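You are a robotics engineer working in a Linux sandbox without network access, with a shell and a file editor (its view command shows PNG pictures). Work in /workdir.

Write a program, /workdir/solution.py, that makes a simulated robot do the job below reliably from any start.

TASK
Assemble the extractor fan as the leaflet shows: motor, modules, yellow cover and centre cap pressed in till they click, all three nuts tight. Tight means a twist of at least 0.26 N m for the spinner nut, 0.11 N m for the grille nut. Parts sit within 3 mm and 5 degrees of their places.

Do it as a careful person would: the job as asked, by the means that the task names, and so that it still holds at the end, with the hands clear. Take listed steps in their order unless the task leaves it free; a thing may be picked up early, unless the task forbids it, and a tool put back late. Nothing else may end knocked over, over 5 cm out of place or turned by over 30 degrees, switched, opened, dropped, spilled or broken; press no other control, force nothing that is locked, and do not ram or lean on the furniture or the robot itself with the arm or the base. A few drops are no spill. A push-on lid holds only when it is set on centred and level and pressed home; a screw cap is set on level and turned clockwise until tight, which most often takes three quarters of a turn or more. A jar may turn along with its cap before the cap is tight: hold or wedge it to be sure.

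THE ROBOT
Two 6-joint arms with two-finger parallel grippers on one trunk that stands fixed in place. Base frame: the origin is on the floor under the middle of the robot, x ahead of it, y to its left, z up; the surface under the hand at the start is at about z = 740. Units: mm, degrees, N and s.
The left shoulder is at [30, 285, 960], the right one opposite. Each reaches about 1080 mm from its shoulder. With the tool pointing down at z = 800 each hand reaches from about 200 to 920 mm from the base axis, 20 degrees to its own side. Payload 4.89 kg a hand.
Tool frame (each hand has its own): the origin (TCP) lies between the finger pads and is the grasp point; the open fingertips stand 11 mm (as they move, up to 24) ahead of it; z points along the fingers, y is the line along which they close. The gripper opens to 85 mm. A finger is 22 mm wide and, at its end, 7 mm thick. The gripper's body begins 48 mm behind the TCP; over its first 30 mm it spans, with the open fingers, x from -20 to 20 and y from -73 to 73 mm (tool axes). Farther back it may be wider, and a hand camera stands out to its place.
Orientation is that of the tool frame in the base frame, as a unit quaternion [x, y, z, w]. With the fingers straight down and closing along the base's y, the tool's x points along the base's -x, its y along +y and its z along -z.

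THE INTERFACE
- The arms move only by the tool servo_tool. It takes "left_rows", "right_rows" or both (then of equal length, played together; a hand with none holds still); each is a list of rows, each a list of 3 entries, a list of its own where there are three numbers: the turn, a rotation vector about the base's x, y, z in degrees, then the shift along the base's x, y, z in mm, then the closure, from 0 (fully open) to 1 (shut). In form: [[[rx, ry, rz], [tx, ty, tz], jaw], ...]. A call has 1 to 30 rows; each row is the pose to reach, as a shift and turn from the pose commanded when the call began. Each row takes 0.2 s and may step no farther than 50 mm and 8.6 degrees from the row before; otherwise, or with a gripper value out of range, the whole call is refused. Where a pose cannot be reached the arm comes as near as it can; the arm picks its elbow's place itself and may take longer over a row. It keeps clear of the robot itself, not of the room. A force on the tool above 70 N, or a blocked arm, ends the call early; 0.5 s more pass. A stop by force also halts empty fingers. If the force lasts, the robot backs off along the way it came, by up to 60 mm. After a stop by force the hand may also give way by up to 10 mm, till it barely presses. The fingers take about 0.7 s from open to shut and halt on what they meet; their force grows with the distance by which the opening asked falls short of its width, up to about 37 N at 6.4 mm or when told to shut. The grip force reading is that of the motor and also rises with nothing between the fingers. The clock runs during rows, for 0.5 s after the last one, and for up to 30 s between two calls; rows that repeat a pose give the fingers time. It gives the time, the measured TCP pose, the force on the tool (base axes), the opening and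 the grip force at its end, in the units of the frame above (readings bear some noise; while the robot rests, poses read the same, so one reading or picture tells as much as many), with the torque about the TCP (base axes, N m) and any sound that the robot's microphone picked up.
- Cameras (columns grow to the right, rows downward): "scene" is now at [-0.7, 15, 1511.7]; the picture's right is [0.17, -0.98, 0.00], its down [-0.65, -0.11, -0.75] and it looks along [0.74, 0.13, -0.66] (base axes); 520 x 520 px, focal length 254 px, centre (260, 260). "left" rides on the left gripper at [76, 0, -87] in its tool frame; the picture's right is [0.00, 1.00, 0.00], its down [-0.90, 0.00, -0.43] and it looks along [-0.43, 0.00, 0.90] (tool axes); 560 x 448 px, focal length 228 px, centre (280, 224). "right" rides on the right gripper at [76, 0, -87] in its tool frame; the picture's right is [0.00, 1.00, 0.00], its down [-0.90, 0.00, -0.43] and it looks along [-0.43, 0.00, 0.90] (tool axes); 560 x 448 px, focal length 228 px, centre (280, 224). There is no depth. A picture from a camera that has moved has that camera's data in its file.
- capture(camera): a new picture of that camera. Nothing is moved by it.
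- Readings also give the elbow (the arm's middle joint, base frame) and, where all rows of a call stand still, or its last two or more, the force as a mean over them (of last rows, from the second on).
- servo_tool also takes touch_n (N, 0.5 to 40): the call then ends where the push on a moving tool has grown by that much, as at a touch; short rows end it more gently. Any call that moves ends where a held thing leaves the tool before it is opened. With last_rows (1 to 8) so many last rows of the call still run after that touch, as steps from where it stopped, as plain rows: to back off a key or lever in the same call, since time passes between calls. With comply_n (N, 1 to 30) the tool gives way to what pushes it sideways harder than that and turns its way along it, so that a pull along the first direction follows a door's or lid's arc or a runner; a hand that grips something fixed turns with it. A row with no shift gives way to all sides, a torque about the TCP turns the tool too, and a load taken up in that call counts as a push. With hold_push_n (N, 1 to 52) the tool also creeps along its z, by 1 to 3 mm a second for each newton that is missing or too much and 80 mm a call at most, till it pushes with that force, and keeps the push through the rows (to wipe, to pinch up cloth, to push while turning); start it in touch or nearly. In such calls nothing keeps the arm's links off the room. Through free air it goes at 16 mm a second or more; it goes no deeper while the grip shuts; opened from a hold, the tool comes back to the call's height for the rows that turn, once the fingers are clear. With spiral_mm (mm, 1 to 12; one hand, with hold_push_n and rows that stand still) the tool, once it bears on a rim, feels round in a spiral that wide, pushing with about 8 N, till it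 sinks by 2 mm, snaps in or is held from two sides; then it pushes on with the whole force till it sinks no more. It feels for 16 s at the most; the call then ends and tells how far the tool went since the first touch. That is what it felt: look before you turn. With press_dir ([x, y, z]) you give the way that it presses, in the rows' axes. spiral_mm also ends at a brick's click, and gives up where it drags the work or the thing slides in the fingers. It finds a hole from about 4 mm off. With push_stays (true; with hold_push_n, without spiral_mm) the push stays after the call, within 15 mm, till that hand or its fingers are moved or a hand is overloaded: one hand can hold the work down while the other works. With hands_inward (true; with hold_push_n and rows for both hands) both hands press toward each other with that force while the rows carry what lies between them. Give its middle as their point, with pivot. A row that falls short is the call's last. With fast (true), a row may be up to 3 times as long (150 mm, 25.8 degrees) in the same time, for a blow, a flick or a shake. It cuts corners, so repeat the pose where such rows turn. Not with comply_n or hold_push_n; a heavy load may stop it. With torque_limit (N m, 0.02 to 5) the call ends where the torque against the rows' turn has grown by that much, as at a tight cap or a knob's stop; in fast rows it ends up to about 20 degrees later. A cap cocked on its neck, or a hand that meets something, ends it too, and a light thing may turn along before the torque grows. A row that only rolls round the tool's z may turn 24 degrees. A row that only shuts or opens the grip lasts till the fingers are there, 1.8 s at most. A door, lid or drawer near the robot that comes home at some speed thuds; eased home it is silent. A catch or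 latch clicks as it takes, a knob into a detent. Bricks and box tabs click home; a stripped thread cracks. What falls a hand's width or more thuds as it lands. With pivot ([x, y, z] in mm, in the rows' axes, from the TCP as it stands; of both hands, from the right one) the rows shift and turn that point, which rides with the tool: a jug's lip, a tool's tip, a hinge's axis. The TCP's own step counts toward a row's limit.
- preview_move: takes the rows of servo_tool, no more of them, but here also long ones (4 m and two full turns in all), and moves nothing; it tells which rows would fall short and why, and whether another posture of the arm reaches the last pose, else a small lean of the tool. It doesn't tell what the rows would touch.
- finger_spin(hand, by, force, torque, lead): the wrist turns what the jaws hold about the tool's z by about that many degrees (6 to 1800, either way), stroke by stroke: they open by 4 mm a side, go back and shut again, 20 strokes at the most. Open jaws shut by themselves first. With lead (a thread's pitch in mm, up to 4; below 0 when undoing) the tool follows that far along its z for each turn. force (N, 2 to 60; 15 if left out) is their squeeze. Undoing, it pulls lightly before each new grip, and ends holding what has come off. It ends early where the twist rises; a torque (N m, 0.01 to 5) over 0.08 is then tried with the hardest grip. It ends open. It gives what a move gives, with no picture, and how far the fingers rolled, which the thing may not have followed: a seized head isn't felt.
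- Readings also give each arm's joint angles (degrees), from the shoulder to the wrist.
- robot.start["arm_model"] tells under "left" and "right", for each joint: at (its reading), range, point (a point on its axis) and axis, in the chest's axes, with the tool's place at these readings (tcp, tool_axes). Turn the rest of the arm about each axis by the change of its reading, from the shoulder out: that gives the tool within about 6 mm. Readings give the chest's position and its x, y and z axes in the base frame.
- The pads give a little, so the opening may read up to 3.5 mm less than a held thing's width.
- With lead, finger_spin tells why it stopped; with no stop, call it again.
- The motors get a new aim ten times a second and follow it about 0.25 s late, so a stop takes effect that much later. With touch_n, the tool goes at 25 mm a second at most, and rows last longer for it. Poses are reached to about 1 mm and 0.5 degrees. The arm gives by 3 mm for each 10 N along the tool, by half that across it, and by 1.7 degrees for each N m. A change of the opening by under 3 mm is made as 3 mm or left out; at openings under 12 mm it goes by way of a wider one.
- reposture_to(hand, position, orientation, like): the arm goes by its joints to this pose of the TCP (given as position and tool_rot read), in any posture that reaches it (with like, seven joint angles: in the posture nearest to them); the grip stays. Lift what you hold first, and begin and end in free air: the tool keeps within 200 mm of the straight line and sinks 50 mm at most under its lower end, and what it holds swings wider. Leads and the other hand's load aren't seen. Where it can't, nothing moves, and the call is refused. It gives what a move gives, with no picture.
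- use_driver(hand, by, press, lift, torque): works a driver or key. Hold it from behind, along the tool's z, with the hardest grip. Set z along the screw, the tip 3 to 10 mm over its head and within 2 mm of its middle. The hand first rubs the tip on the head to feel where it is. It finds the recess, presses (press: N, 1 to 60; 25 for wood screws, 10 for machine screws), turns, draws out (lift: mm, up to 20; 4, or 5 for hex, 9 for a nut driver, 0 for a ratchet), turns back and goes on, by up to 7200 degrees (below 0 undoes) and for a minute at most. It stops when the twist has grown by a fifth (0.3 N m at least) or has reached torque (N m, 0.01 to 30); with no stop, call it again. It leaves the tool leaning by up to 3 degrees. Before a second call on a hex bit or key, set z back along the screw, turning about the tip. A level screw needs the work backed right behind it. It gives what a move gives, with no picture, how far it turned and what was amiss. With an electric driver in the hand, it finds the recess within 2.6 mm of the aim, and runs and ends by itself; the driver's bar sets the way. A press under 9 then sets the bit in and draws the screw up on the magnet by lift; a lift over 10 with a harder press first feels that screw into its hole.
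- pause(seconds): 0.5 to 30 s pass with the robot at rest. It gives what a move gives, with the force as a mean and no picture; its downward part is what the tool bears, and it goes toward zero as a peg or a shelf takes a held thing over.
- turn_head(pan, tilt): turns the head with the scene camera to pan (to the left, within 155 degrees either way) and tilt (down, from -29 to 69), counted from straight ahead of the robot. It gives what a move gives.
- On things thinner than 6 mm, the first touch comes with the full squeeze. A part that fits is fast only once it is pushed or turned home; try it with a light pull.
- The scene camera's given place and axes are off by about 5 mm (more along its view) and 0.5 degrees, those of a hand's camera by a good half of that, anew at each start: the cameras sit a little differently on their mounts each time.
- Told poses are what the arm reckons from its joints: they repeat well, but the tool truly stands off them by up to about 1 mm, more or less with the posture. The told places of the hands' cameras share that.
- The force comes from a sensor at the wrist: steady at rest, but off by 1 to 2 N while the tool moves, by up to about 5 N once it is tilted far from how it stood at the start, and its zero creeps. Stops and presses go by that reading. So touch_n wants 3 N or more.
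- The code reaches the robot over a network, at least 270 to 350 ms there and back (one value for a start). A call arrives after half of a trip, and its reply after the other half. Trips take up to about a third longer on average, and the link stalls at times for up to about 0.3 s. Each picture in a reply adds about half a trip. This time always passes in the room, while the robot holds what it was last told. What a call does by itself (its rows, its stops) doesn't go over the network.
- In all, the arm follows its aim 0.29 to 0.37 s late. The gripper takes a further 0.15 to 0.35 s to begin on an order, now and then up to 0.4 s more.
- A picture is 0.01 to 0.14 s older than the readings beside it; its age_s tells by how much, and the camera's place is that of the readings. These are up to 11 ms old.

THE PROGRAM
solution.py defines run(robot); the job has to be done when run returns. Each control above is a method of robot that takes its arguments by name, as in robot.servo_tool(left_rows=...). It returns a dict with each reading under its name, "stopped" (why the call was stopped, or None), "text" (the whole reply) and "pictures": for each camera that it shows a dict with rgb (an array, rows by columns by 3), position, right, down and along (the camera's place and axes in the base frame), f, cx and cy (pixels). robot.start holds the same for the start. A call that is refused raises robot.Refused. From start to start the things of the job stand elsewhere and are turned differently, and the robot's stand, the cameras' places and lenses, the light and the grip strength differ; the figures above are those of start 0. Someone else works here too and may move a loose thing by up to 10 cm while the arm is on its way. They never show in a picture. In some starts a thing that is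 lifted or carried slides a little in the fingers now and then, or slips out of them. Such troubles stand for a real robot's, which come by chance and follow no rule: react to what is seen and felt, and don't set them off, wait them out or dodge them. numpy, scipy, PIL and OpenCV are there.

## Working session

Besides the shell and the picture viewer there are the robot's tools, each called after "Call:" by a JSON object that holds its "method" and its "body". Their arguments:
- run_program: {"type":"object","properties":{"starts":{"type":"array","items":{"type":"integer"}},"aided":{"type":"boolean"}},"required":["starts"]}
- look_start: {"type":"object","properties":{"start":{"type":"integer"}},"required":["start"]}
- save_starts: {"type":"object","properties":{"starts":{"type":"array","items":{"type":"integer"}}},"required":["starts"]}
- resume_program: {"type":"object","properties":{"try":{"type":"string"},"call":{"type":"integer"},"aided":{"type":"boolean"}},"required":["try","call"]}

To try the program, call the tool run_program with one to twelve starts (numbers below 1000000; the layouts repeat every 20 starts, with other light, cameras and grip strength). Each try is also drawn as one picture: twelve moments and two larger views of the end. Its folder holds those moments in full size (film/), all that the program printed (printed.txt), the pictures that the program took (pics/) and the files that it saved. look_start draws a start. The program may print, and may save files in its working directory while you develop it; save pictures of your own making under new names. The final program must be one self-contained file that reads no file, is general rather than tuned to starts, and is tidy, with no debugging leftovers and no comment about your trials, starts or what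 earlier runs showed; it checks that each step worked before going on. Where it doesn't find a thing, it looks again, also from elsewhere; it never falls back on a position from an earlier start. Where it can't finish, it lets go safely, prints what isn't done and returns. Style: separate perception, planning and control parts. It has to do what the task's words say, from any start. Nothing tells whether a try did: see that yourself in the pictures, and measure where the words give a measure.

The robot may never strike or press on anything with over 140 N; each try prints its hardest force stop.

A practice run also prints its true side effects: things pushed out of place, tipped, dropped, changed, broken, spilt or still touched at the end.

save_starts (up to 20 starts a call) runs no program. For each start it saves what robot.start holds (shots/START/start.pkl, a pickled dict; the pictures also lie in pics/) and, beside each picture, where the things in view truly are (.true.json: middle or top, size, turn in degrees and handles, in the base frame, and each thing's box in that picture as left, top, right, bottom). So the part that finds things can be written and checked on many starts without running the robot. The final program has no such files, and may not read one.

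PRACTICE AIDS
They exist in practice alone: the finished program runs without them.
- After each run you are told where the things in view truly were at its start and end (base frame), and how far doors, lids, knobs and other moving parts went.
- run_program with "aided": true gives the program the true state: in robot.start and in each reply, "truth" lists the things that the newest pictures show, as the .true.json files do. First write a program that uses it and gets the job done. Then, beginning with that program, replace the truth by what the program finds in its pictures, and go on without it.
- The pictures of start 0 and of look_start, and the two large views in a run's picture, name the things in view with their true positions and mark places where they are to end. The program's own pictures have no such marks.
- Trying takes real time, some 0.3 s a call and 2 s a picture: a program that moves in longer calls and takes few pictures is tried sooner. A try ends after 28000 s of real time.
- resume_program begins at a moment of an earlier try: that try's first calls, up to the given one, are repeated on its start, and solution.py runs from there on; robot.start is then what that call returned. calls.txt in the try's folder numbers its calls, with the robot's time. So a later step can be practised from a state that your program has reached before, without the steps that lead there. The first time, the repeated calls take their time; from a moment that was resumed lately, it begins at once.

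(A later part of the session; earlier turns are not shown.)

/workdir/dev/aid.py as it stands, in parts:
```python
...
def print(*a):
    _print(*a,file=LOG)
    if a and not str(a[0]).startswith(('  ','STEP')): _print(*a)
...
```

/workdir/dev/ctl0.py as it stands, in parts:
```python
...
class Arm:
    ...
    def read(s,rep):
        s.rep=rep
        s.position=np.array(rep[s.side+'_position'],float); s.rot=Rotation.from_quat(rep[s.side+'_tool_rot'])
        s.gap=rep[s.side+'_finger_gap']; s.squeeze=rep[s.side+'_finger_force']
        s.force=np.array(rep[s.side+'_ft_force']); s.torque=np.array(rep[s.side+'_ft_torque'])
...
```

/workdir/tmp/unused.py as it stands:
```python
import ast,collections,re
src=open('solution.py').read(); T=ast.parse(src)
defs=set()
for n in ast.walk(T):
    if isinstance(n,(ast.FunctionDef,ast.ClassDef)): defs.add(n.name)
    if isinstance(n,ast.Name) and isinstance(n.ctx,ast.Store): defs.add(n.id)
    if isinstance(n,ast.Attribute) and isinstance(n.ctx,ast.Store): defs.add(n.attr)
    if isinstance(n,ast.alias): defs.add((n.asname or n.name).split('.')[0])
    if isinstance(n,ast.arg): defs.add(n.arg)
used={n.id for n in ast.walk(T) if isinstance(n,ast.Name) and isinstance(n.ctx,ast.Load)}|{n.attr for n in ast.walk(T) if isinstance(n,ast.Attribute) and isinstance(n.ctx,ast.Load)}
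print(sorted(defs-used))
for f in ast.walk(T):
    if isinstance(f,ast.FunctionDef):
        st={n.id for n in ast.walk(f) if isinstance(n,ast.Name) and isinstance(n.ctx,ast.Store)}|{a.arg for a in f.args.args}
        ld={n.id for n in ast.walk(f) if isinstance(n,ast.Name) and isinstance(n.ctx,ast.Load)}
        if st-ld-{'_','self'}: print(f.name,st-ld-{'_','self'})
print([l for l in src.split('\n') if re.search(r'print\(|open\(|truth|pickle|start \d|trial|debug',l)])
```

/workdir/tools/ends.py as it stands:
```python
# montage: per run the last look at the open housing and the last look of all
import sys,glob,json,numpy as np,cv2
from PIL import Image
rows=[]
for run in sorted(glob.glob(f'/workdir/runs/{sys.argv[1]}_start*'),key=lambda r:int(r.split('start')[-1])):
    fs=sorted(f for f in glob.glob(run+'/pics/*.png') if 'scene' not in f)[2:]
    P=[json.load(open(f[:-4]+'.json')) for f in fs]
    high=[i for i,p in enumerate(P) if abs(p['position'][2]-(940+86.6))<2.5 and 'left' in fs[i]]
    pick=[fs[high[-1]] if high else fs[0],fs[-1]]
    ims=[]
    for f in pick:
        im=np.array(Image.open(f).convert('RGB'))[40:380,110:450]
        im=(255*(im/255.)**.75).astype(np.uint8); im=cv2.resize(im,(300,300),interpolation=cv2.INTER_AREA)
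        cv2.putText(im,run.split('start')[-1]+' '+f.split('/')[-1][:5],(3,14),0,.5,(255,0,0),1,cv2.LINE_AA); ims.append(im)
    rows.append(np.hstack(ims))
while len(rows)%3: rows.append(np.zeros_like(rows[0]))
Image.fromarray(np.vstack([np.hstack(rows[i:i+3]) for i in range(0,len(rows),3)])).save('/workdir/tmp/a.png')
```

Call:
{"method": "run_program", "body": {"starts": [127,128,129,130,131,132,133,134,135,136,137,138]}}

```text
start 127: the program ran to its end; ended at 817 s after 297 calls; force stops 0; side effects: none; picture: runs/038_start127/film.png
truly, at the start (base frame, mm): fan housing middle [643.0, -47.0, 802.0], turned 14.0 degrees; fan impeller middle [729.0, -291.0, 760.0], turned -92.0 degrees; motor capacitor middle [602.0, -417.0, 760.0], turned -92.0 degrees; insect screen middle [560.0, 270.0, 753.0], turned -90.0 degrees; front grille middle [725.0, 270.0, 778.0], turned -90.0 degrees; fan motor middle [736.0, -447.0, 782.0], turned -92.0 degrees; spinner nut middle [661.0, -455.0, 750.0], turned -92.0 degrees; timer module middle [618.0, -268.0, 756.0], turned -92.0 degrees; humidity sensor middle [598.0, -316.0, 756.0], turned 36.0 degrees; terminal cover middle [542.0, -280.0, 752.0], turned -92.0 degrees; grille nut middle [539.0, -370.0, 750.0], turned -92.0 degrees; grille nut middle [536.0, -445.0, 750.0], turned -92.0 degrees; centre cap middle [664.0, -380.0, 750.0], turned -92.0 degrees; green parts tray middle [665.0, 270.0, 745.0], turned -90.0 degrees; module tray middle [644.0, -359.0, 745.0], turned -92.0 degrees
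truly, at the end (base frame, mm): fan housing middle [653.0, -41.0, 802.0], turned 16.0 degrees; fan impeller middle [653.0, -40.0, 816.0], turned -89.0 degrees; motor capacitor middle [694.0, 37.0, 822.0], turned -28.0 degrees; insect screen middle [653.0, -41.0, 835.0], turned -112.0 degrees; front grille middle [653.0, -41.0, 836.0], turned 16.0 degrees; spinner nut middle [653.0, -41.0, 839.0], turned -104.0 degrees; terminal cover middle [590.0, 13.0, 815.0], turned 16.0 degrees; grille nut middle [723.0, -21.0, 857.0], turned -98.0 degrees; grille nut middle [583.0, -62.0, 857.0], turned 65.0 degrees; centre cap middle [653.0, -41.0, 870.0], turned -76.0 degrees; module tray middle [644.0, -359.0, 745.0], turned -92.0 degrees; green parts tray middle [665.0, 270.0, 745.0], turned -90.0 degrees
Trying the centre cap again: it did not go into its place.
The fan is assembled.

start 128: the program ran to its end; ended at 741 s after 265 calls; force stops 0; side effects: none; picture: runs/038_start128/film.png
truly, at the start (base frame, mm): fan housing middle [518.0, 44.0, 802.0], turned -154.0 degrees; fan impeller middle [677.0, -218.0, 760.0], turned -90.0 degrees; motor capacitor middle [555.0, -350.0, 760.0], turned -90.0 degrees; insect screen middle [510.0, 320.0, 753.0], turned -90.0 degrees; front grille middle [675.0, 320.0, 778.0], turned -90.0 degrees; fan motor middle [690.0, -375.0, 782.0], turned -90.0 degrees; spinner nut middle [615.0, -385.0, 750.0], turned -90.0 degrees; timer module middle [565.0, -200.0, 756.0], turned -90.0 degrees; humidity sensor middle [553.0, -265.0, 756.0], turned -90.0 degrees; terminal cover middle [490.0, -215.0, 752.0], turned -90.0 degrees; grille nut middle [490.0, -305.0, 750.0], turned -90.0 degrees; grille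 nut middle [490.0, -380.0, 750.0], turned -90.0 degrees; centre cap middle [641.0, -311.0, 750.0], turned 46.0 degrees; module tray middle [595.0, -290.0, 745.0], turned -90.0 degrees; yellow t-shirt middle [883.0, -405.0, 776.0], its own corners (two of the hem, then the upper outer ends) [[804.0, -410.0, 745.0], [876.0, -402.0, 745.0], [933.0, -504.0, 745.0], [828.0, -329.0, 745.0]], the middle of its top edge [967.0, -428.0, 749.0], 21% lying open; green parts tray middle [615.0, 320.0, 745.0], turned -90.0 degrees
truly, at the end (base frame, mm): fan housing middle [519.0, 43.0, 802.0], turned -154.0 degrees; fan impeller middle [519.0, 44.0, 816.0], turned -76.0 degrees; insect screen middle [520.0, 43.0, 835.0], turned -116.0 degrees; front grille middle [520.0, 42.0, 836.0], turned -154.0 degrees; fan motor middle [519.0, 43.0, 804.0], turned -76.0 degrees; spinner nut middle [519.0, 43.0, 839.0], turned -90.0 degrees; grille nut middle [454.0, 11.0, 857.0], turned 76.0 degrees; grille nut middle [585.0, 76.0, 857.0], turned -89.0 degrees; centre cap middle [520.0, 42.0, 870.0], turned 73.0 degrees; green parts tray middle [615.0, 320.0, 745.0], turned -90.0 degrees; module tray middle [595.0, -290.0, 745.0], turned -90.0 degrees
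The fan is assembled.

start 129: the program ran to its end; ended at 753 s after 259 calls; force stops 0; side effects: none; picture: runs/038_start129/film.png
truly, at the start (base frame, mm): fan housing middle [562.0, 131.0, 802.0], turned -120.0 degrees; fan impeller middle [664.0, -142.0, 760.0], turned -84.0 degrees; motor capacitor middle [556.0, -286.0, 760.0], turned -84.0 degrees; insect screen middle [510.0, 420.0, 753.0], turned -90.0 degrees; front grille middle [675.0, 420.0, 778.0], turned -90.0 degrees; fan motor middle [693.0, -296.0, 782.0], turned -84.0 degrees; spinner nut middle [619.0, -314.0, 750.0], turned -84.0 degrees; timer module middle [550.0, -135.0, 756.0], turned -84.0 degrees; humidity sensor middle [545.0, -201.0, 756.0], turned -84.0 degrees; terminal cover middle [477.0, -158.0, 752.0], turned -84.0 degrees; grille nut middle [487.0, -248.0, 750.0], turned -84.0 degrees; grille nut middle [494.0, -322.0, 750.0], turned -84.0 degrees; centre cap middle [611.0, -240.0, 750.0], turned -84.0 degrees; green parts tray middle [615.0, 420.0, 745.0], turned -90.0 degrees; module tray middle [589.0, -222.0, 745.0], turned -84.0 degrees; fan leaflet middle [907.0, 82.0, 873.0], turned -88.0 degrees
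truly, at the end (base frame, mm): fan housing middle [564.0, 132.0, 802.0], turned -121.0 degrees; fan impeller middle [564.0, 133.0, 816.0], turned -111.0 degrees; motor capacitor middle [587.0, 45.0, 822.0], turned -159.0 degrees; insect screen middle [564.0, 132.0, 835.0], turned -101.0 degrees; front grille middle [564.0, 132.0, 836.0], turned -121.0 degrees; spinner nut middle [564.0, 132.0, 839.0], turned -66.0 degrees; terminal cover middle [647.0, 134.0, 815.0], turned -121.0 degrees; grille nut middle [526.0, 69.0, 857.0], turned 128.0 degrees; grille nut middle [601.0, 194.0, 857.0], turned -51.0 degrees; centre cap middle [564.0, 132.0, 870.0], turned -54.0 degrees; green parts tray middle [615.0, 420.0, 745.0], turned -90.0 degrees; module tray middle [589.0, -222.0, 745.0], turned -84.0 degrees
The fan is assembled.

start 130: the program ran to its end; ended at 717 s after 252 calls; force stops 0; side effects: none; picture: runs/038_start130/film.png
truly, at the start (base frame, mm): fan housing middle [619.0, -7.0, 802.0], turned -74.0 degrees; fan impeller middle [720.0, -253.0, 760.0], turned -87.0 degrees; motor capacitor middle [606.0, -391.0, 760.0], turned -87.0 degrees; insect screen middle [555.0, 291.0, 753.0], turned -94.0 degrees; front grille middle [720.0, 280.0, 778.0], turned -94.0 degrees; fan motor middle [742.0, -408.0, 782.0], turned -87.0 degrees; spinner nut middle [668.0, -422.0, 750.0], turned -87.0 degrees; timer module middle [607.0, -241.0, 756.0], turned -87.0 degrees; humidity sensor middle [599.0, -306.0, 756.0], turned -87.0 degrees; terminal cover middle [533.0, -260.0, 752.0], turned -87.0 degrees; grille nut middle [539.0, -350.0, 750.0], turned -87.0 degrees; grille nut middle [543.0, -425.0, 750.0], turned -87.0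 degrees; centre cap middle [664.0, -347.0, 750.0], turned -87.0 degrees; module tray middle [642.0, -329.0, 745.0], turned -87.0 degrees; green parts tray middle [660.0, 284.0, 745.0], turned -94.0 degrees
truly, at the end (base frame, mm): fan housing middle [619.0, -6.0, 802.0], turned -75.0 degrees; fan impeller middle [619.0, -5.0, 816.0], turned -71.0 degrees; motor capacitor middle [697.0, -49.0, 822.0], turned -116.0 degrees; insect screen middle [619.0, -6.0, 835.0], turned -113.0 degrees; front grille middle [618.0, -6.0, 836.0], turned -75.0 degrees; fan motor middle [619.0, -6.0, 804.0], turned -70.0 degrees; spinner nut middle [619.0, -6.0, 839.0], turned -83.0 degrees; terminal cover middle [675.0, 56.0, 815.0], turned -75.0 degrees; grille nut middle [639.0, -77.0, 857.0], turned 179.0 degrees; grille nut middle [600.0, 64.0, 857.0], turned -7.0 degrees; centre cap middle [618.0, -6.0, 870.0], turned -55.0 degrees; module tray middle [642.0, -329.0, 745.0], turned -87.0 degrees; green parts tray middle [660.0, 284.0, 745.0], turned -94.0 degrees
The fan is assembled.

start 131: the program ran to its end; ended at 970 s after 343 calls; force stops 0; side effects: none; picture: runs/038_start131/film.png
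truly, at the start (base frame, mm): fan housing middle [774.0, 136.0, 802.0], turned 94.0 degrees; fan impeller middle [872.0, -146.0, 760.0], turned -89.0 degrees; motor capacitor middle [753.0, -280.0, 760.0], turned -89.0 degrees; insect screen middle [710.0, 439.0, 753.0], turned -90.0 degrees; front grille middle [875.0, 440.0, 778.0], turned -90.0 degrees; fan motor middle [889.0, -302.0, 782.0], turned -89.0 degrees; spinner nut middle [814.0, -313.0, 750.0], turned -89.0 degrees; timer module middle [760.0, -130.0, 756.0], turned -89.0 degrees; humidity sensor middle [749.0, -195.0, 756.0], turned -89.0 degrees; terminal cover middle [685.0, -146.0, 752.0], turned -89.0 degrees; grille nut middle [687.0, -236.0, 750.0], turned -89.0 degrees; grille nut middle [689.0, -311.0, 750.0], turned -89.0 degrees; centre cap middle [812.0, -238.0, 750.0], turned -89.0 degrees; module tray middle [792.0, -219.0, 745.0], turned -89.0 degrees
truly, at the end (base frame, mm): fan housing middle [775.0, 136.0, 802.0], turned 89.0 degrees; fan impeller middle [775.0, 137.0, 816.0], turned -118.0 degrees; insect screen middle [775.0, 136.0, 835.0], turned -97.0 degrees; front grille middle [774.0, 137.0, 836.0], turned 89.0 degrees; fan motor middle [775.0, 136.0, 804.0], turned -123.0 degrees; grille nut middle [775.0, 209.0, 857.0], turned -27.0 degrees; grille nut middle [774.0, 63.0, 857.0], turned 154.0 degrees; centre cap middle [774.0, 137.0, 870.0], turned -105.0 degrees
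Trying the motor again: the motor slipped out of the fingers.
Trying the grille again: the grille slipped out of the fingers.
The fan is assembled.

start 132: the program ran to its end; ended at 744 s after 259 calls; force stops 0; side effects: none; picture: runs/038_start132/film.png
truly, at the start (base frame, mm): fan housing middle [541.0, 37.0, 802.0], turned -52.0 degrees; fan impeller middle [664.0, -229.0, 760.0], turned -94.0 degrees; motor capacitor middle [534.0, -353.0, 760.0], turned -94.0 degrees; insect screen middle [508.0, 344.0, 753.0], turned -89.0 degrees; front grille middle [673.0, 346.0, 778.0], turned -89.0 degrees; fan motor middle [667.0, -386.0, 782.0], turned -94.0 degrees; spinner nut middle [592.0, -391.0, 750.0], turned -94.0 degrees; timer module middle [554.0, -203.0, 756.0], turned -94.0 degrees; humidity sensor middle [567.0, -255.0, 756.0], turned 33.0 degrees; terminal cover middle [478.0, -214.0, 752.0], turned -94.0 degrees; grille nut middle [472.0, -303.0, 750.0], turned -94.0 degrees; grille nut middle [467.0, -378.0, 750.0], turned -94.0 degrees; centre cap middle [597.0, -316.0, 750.0], turned -94.0 degrees; fan leaflet middle [876.0, -21.0, 873.0], turned -91.0 degrees; module tray middle [578.0, -295.0, 745.0], turned -94.0 degrees; green parts tray middle [613.0, 346.0, 745.0], turned -89.0 degrees
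truly, at the end (base frame, mm): fan housing middle [541.0, 39.0, 802.0], turned -52.0 degrees; fan impeller middle [541.0, 40.0, 816.0], turned -69.0 degrees; motor capacitor middle [629.0, 30.0, 822.0], turned -101.0 degrees; insect screen middle [542.0, 39.0, 835.0], turned -121.0 degrees; front grille middle [541.0, 39.0, 836.0], turned -52.0 degrees; spinner nut middle [541.0, 39.0, 839.0], turned -85.0 degrees; terminal cover middle [569.0, 118.0, 815.0], turned -52.0 degrees; grille nut middle [496.0, 97.0, 857.0], turned 8.0 degrees; grille nut middle [586.0, -19.0, 857.0], turned -169.0 degrees; centre cap middle [541.0, 39.0, 870.0], turned -56.0 degrees; module tray middle [578.0, -295.0, 745.0], turned -94.0 degrees; green parts tray middle [613.0, 346.0, 745.0], turned -89.0 degrees
The fan is assembled.

start 133: the program ran to its end; ended at 772 s after 266 calls; force stops 0; side effects: none; picture: runs/038_start133/film.png
truly, at the start (base frame, mm): fan housing middle [558.0, 108.0, 802.0], turned 163.0 degrees; fan impeller middle [726.0, -138.0, 760.0], turned -93.0 degrees; motor capacitor middle [598.0, -263.0, 760.0], turned -93.0 degrees; insect screen middle [560.0, 420.0, 753.0], turned -90.0 degrees; front grille middle [725.0, 420.0, 778.0], turned -90.0 degrees; fan motor middle [731.0, -295.0, 782.0], turned -93.0 degrees; spinner nut middle [656.0, -301.0, 750.0], turned -93.0 degrees; timer module middle [615.0, -114.0, 756.0], turned -93.0 degrees; humidity sensor middle [600.0, -178.0, 756.0], turned -93.0 degrees; terminal cover middle [540.0, -125.0, 752.0], turned -93.0 degrees; grille nut middle [535.0, -215.0, 750.0], turned -93.0 degrees; grille nut middle [531.0, -290.0, 750.0], turned -93.0 degrees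; centre cap middle [659.0, -237.0, 750.0], turned 137.0 degrees; module tray middle [641.0, -205.0, 745.0], turned -93.0 degrees; green parts tray middle [665.0, 420.0, 745.0], turned -90.0 degrees; fan leaflet middle [917.0, 63.0, 873.0], turned -88.0 degrees
truly, at the end (base frame, mm): fan housing middle [558.0, 109.0, 802.0], turned 162.0 degrees; fan impeller middle [558.0, 110.0, 816.0], turned -79.0 degrees; motor capacitor middle [479.0, 67.0, 822.0], turned 95.0 degrees; insect screen middle [558.0, 108.0, 835.0], turned -107.0 degrees; front grille middle [557.0, 109.0, 836.0], turned 162.0 degrees; spinner nut middle [558.0, 109.0, 839.0], turned -83.0 degrees; terminal cover middle [579.0, 28.0, 815.0], turned 162.0 degrees; grille nut middle [627.0, 86.0, 857.0], turned -136.0 degrees; grille nut middle [488.0, 131.0, 857.0], turned 46.0 degrees; centre cap middle [557.0, 109.0, 870.0], turned 179.0 degrees; green parts tray middle [665.0, 420.0, 745.0], turned -90.0 degrees; module tray middle [641.0, -205.0, 745.0], turned -93.0 degrees
The fan is assembled.

start 134: the program ran to its end; ended at 770 s after 263 calls; force stops 0; side effects: none; picture: runs/038_start134/film.png
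truly, at the start (base frame, mm): fan housing middle [669.0, 118.0, 802.0], turned 107.0 degrees; fan impeller middle [777.0, -119.0, 760.0], turned -90.0 degrees; motor capacitor middle [655.0, -250.0, 760.0], turned -90.0 degrees; insect screen middle [646.0, 475.0, 753.0], turned -100.0 degrees; front grille middle [808.0, 446.0, 778.0], turned -100.0 degrees; fan motor middle [790.0, -275.0, 782.0], turned -90.0 degrees; spinner nut middle [715.0, -285.0, 750.0], turned -90.0 degrees; timer module middle [665.0, -100.0, 756.0], turned -90.0 degrees; humidity sensor middle [653.0, -165.0, 756.0], turned -90.0 degrees; terminal cover middle [590.0, -115.0, 752.0], turned -90.0 degrees; grille nut middle [590.0, -205.0, 750.0], turned -90.0 degrees; grille nut middle [590.0, -280.0, 750.0], turned -90.0 degrees; centre cap middle [739.0, -210.0, 750.0], turned 116.0 degrees; module tray middle [695.0, -190.0, 745.0], turned -90.0 degrees; green parts tray middle [749.0, 457.0, 745.0], turned -100.0 degrees; yellow t-shirt middle [983.0, -306.0, 776.0], its own corners (two of the hem, then the upper outer ends) [[904.0, -310.0, 745.0], [976.0, -302.0, 745.0], [1032.0, -404.0, 745.0], [928.0, -229.0, 745.0]], the middle of its top edge [1067.0, -329.0, 749.0], 21% lying open
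truly, at the end (base frame, mm): fan housing middle [670.0, 118.0, 802.0], turned 102.0 degrees; fan impeller middle [671.0, 119.0, 816.0], turned -121.0 degrees; motor capacitor middle [594.0, 166.0, 822.0], turned 51.0 degrees; insect screen middle [670.0, 118.0, 835.0], turned -113.0 degrees; front grille middle [670.0, 118.0, 836.0], turned 102.0 degrees; fan motor middle [670.0, 118.0, 804.0], turned -76.0 degrees; spinner nut middle [670.0, 118.0, 839.0], turned -98.0 degrees; terminal cover middle [611.0, 59.0, 815.0], turned 102.0 degrees; grille nut middle [655.0, 190.0, 857.0], turned -16.0 degrees; grille nut middle [686.0, 47.0, 857.0], turned 168.0 degrees; centre cap middle [670.0, 118.0, 870.0], turned 143.0 degrees; green parts tray middle [749.0, 457.0, 745.0], turned -100.0 degrees; module tray middle [695.0, -190.0, 745.0], turned -90.0 degrees
The fan is assembled.

start 135: the program ran to its end; ended at 754 s after 259 calls; force stops 0; side effects: none; picture: runs/038_start135/film.png
truly, at the start (base frame, mm): fan housing middle [723.0, -13.0, 802.0], turned 35.0 degrees; fan impeller middle [872.0, -288.0, 760.0], turned -88.0 degrees; motor capacitor middle [755.0, -424.0, 760.0], turned -88.0 degrees; insect screen middle [710.0, 270.0, 753.0], turned -90.0 degrees; front grille middle [875.0, 270.0, 778.0], turned -90.0 degrees; fan motor middle [890.0, -444.0, 782.0], turned -88.0 degrees; spinner nut middle [816.0, -457.0, 750.0], turned -88.0 degrees; timer module middle [759.0, -273.0, 756.0], turned -88.0 degrees; humidity sensor middle [750.0, -339.0, 756.0], turned -88.0 degrees; terminal cover middle [685.0, -291.0, 752.0], turned -88.0 degrees; grille nut middle [688.0, -381.0, 750.0], turned -88.0 degrees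; grille nut middle [691.0, -456.0, 750.0], turned -88.0 degrees; centre cap middle [835.0, -382.0, 750.0], turned -130.0 degrees; green parts tray middle [815.0, 270.0, 745.0], turned -90.0 degrees; module tray middle [792.0, -362.0, 745.0], turned -88.0 degrees
truly, at the end (base frame, mm): fan housing middle [722.0, -12.0, 802.0], turned 33.0 degrees; fan impeller middle [722.0, -10.0, 816.0], turned -84.0 degrees; motor capacitor middle [739.0, 76.0, 822.0], turned -10.0 degrees; insect screen middle [723.0, -12.0, 835.0], turned -110.0 degrees; front grille middle [723.0, -12.0, 836.0], turned 34.0 degrees; spinner nut middle [722.0, -12.0, 839.0], turned -103.0 degrees; terminal cover middle [646.0, 22.0, 815.0], turned 34.0 degrees; grille nut middle [783.0, 28.0, 857.0], turned -81.0 degrees; grille nut middle [662.0, -52.0, 857.0], turned 115.0 degrees; centre cap middle [723.0, -12.0, 870.0], turned -111.0 degrees; module tray middle [792.0, -362.0, 745.0], turned -88.0 degrees
The fan is assembled.

start 136: the program ran to its end; ended at 733 s after 262 calls; force stops 0; side effects: none; picture: runs/038_start136/film.png
truly, at the start (base frame, mm): fan housing middle [776.0, -7.0, 802.0], turned -170.0 degrees; fan impeller middle [883.0, -237.0, 760.0], turned -93.0 degrees; motor capacitor middle [754.0, -362.0, 760.0], turned -93.0 degrees; insect screen middle [738.0, 370.0, 753.0], turned -96.0 degrees; front grille middle [902.0, 353.0, 778.0], turned -96.0 degrees; fan motor middle [888.0, -394.0, 782.0], turned -93.0 degrees; spinner nut middle [812.0, -400.0, 750.0], turned -93.0 degrees; timer module middle [772.0, -213.0, 756.0], turned -93.0 degrees; humidity sensor middle [757.0, -277.0, 756.0], turned -93.0 degrees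; terminal cover middle [697.0, -224.0, 752.0], turned -93.0 degrees; grille nut middle [692.0, -314.0, 750.0], turned -93.0 degrees; grille nut middle [688.0, -389.0, 750.0], turned -93.0 degrees; centre cap middle [816.0, -325.0, 750.0], turned -93.0 degrees; green parts tray middle [842.0, 359.0, 745.0], turned -96.0 degrees; module tray middle [797.0, -304.0, 745.0], turned -93.0 degrees
truly, at the end (base frame, mm): fan housing middle [777.0, -5.0, 802.0], turned -170.0 degrees; fan impeller middle [777.0, -4.0, 816.0], turned -80.0 degrees; motor capacitor middle [727.0, -79.0, 822.0], turned 142.0 degrees; insect screen middle [777.0, -6.0, 835.0], turned -113.0 degrees; front grille middle [777.0, -5.0, 836.0], turned -170.0 degrees; spinner nut middle [777.0, -5.0, 839.0], turned -94.0 degrees; terminal cover middle [833.0, -66.0, 815.0], turned -170.0 degrees; grille nut middle [705.0, -17.0, 857.0], turned 52.0 degrees; centre cap middle [777.0, -5.0, 870.0], turned -69.0 degrees
The fan is assembled.

start 137: the program ran to its end; ended at 736 s after 254 calls; force stops 0; side effects: none; picture: runs/038_start137/film.png
truly, at the start (base frame, mm): fan housing middle [578.0, 83.0, 802.0], turned 42.0 degrees; fan impeller middle [662.0, -154.0, 760.0], turned -87.0 degrees; motor capacitor middle [549.0, -292.0, 760.0], turned -87.0 degrees; insect screen middle [510.0, 370.0, 753.0], turned -90.0 degrees; front grille middle [675.0, 370.0, 778.0], turned -90.0 degrees; fan motor middle [685.0, -309.0, 782.0], turned -87.0 degrees; spinner nut middle [611.0, -324.0, 750.0], turned -87.0 degrees; timer module middle [549.0, -142.0, 756.0], turned -87.0 degrees; humidity sensor middle [552.0, -196.0, 756.0], turned 80.0 degrees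; terminal cover middle [475.0, -162.0, 752.0], turned -87.0 degrees; grille nut middle [481.0, -251.0, 750.0], turned -87.0 degrees; grille nut middle [485.0, -326.0, 750.0], turned -87.0 degrees; centre cap middle [603.0, -265.0, 750.0], turned -20.0 degrees; module tray middle [585.0, -230.0, 745.0], turned -87.0 degrees; yellow t-shirt middle [883.0, -355.0, 776.0], its own corners (two of the hem, then the upper outer ends) [[804.0, -360.0, 745.0], [876.0, -352.0, 745.0], [933.0, -454.0, 745.0], [828.0, -279.0, 745.0]], the middle of its top edge [967.0, -378.0, 749.0], 21% lying open; small washing tub middle [880.0, -365.0, 785.0], turned -90.0 degrees
truly, at the end (base frame, mm): fan housing middle [579.0, 84.0, 802.0], turned 37.0 degrees; fan impeller middle [579.0, 85.0, 816.0], turned -80.0 degrees; motor capacitor middle [590.0, 172.0, 822.0], turned -4.0 degrees; insect screen middle [579.0, 84.0, 835.0], turned -104.0 degrees; front grille middle [580.0, 84.0, 836.0], turned 37.0 degrees; fan motor middle [579.0, 84.0, 804.0], turned -78.0 degrees; spinner nut middle [579.0, 84.0, 839.0], turned -100.0 degrees; terminal cover middle [501.0, 112.0, 815.0], turned 37.0 degrees; grille nut middle [521.0, 39.0, 857.0], turned 122.0 degrees; grille nut middle [637.0, 128.0, 857.0], turned -75.0 degrees; centre cap middle [580.0, 84.0, 870.0], turned 17.0 degrees; green parts tray middle [615.0, 370.0, 745.0], turned -90.0 degrees; module tray middle [585.0, -230.0, 745.0], turned -87.0 degrees
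The fan is assembled.

start 138: the program ran to its end; ended at 760 s after 264 calls; force stops 0; side effects: none; picture: runs/038_start138/film.png
truly, at the start (base frame, mm): fan housing middle [675.0, 54.0, 802.0], turned 75.0 degrees; fan impeller middle [774.0, -191.0, 760.0], turned -87.0 degrees; motor capacitor middle [658.0, -328.0, 760.0], turned -87.0 degrees; insect screen middle [655.0, 424.0, 753.0], turned -98.0 degrees; front grille middle [819.0, 400.0, 778.0], turned -98.0 degrees; fan motor middle [795.0, -346.0, 782.0], turned -87.0 degrees; spinner nut middle [720.0, -360.0, 750.0], turned -87.0 degrees; timer module middle [661.0, -178.0, 756.0], turned -87.0 degrees; humidity sensor middle [672.0, -229.0, 756.0], turned 77.0 degrees; terminal cover middle [587.0, -197.0, 752.0], turned -87.0 degrees; grille nut middle [591.0, -286.0, 750.0], turned -87.0 degrees; grille nut middle [595.0, -361.0, 750.0], turned -87.0 degrees; centre cap middle [716.0, -285.0, 750.0], turned -87.0 degrees; module tray middle [695.0, -266.0, 745.0], turned -87.0 degrees
truly, at the end (base frame, mm): fan housing middle [676.0, 54.0, 802.0], turned 70.0 degrees; fan impeller middle [675.0, 56.0, 816.0], turned -75.0 degrees; insect screen middle [677.0, 54.0, 835.0], turned -114.0 degrees; front grille middle [676.0, 54.0, 836.0], turned 70.0 degrees; spinner nut middle [676.0, 54.0, 839.0], turned -98.0 degrees; timer module middle [718.0, -23.0, 818.0], turned 70.0 degrees; terminal cover middle [595.0, 36.0, 815.0], turned 70.0 degrees; grille nut middle [701.0, 123.0, 857.0], turned -44.0 degrees; grille nut middle [651.0, -14.0, 857.0], turned 137.0 degrees; centre cap middle [676.0, 54.0, 870.0], turned -61.0 degrees; module tray middle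 [695.0, -266.0, 745.0], turned -87.0 degrees; green parts tray middle [759.0, 409.0, 745.0], turned -98.0 degrees
The fan is assembled.
```

```bash
cd /workdir; ./py tools/ends.py 038; cmp solution.py tmp/solution_v4.py && cmp solution.py runs/038_start138/solution.py && echo "final file = tried file"; grep -nE "open\(|pickle|truth|import os" solution.py; ./py tmp/unused.py
```

```text
final file = tried file
['_', '__init__', 'vote']
scan {'vote'}
['            print("The fan is assembled.")', '            print(f"Stopped: {reason}. Not done: {names}.")', '                print(f"The {arm.side} hand stays where it is: {reason}.")', '                print(f"Trying the {step.part.name} again: {reason}.")']
```

View /workdir/tmp/a.png

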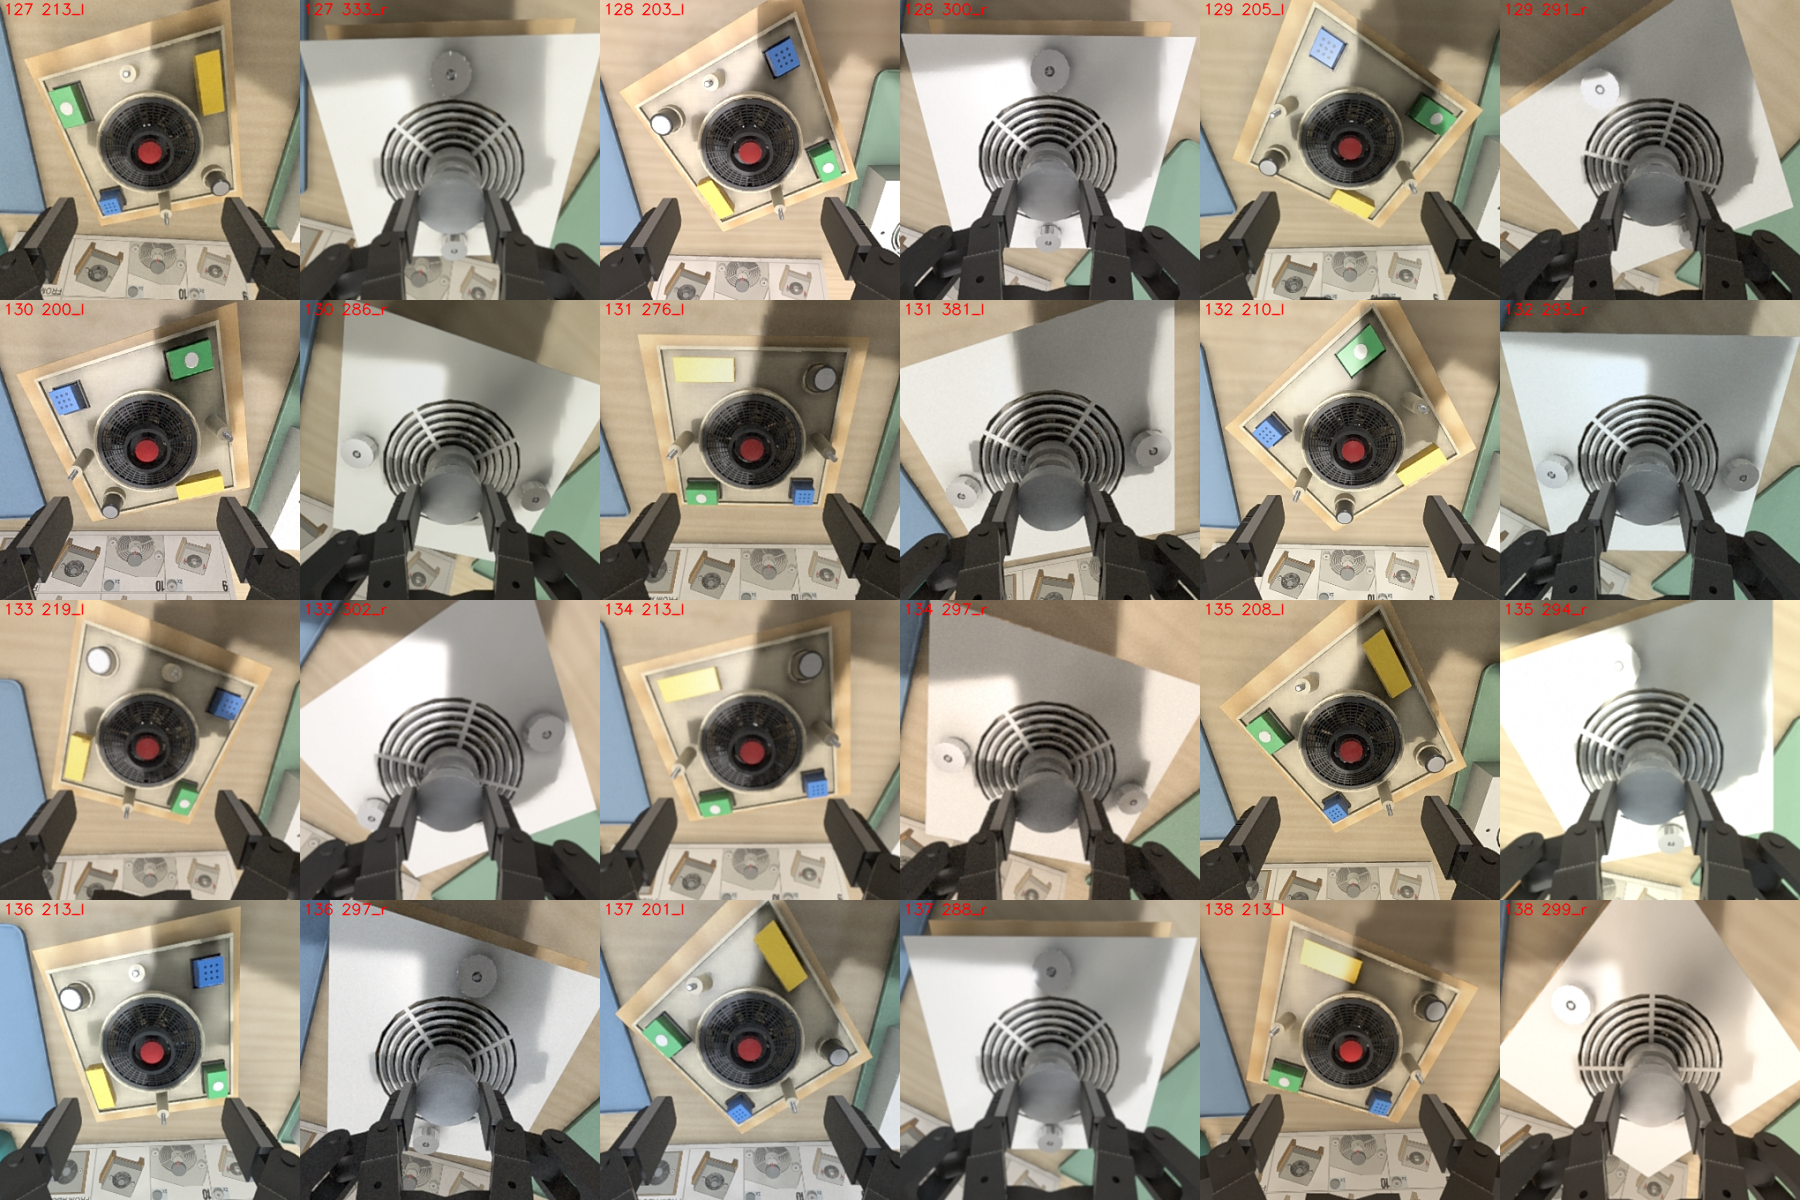

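```bash
cd /workdir && cmp solution.py tmp/solution_v4.py && echo "same as v4" && python3 -c "import ast;ast.parse(open('solution.py').read());print('parses')" && wc -l solution.py && grep -nE "open\(|pickle|truth|imwrite|\.save\(|np\.load" solution.py | head
```

```text
same as v4
parses
1531 solution.py
```

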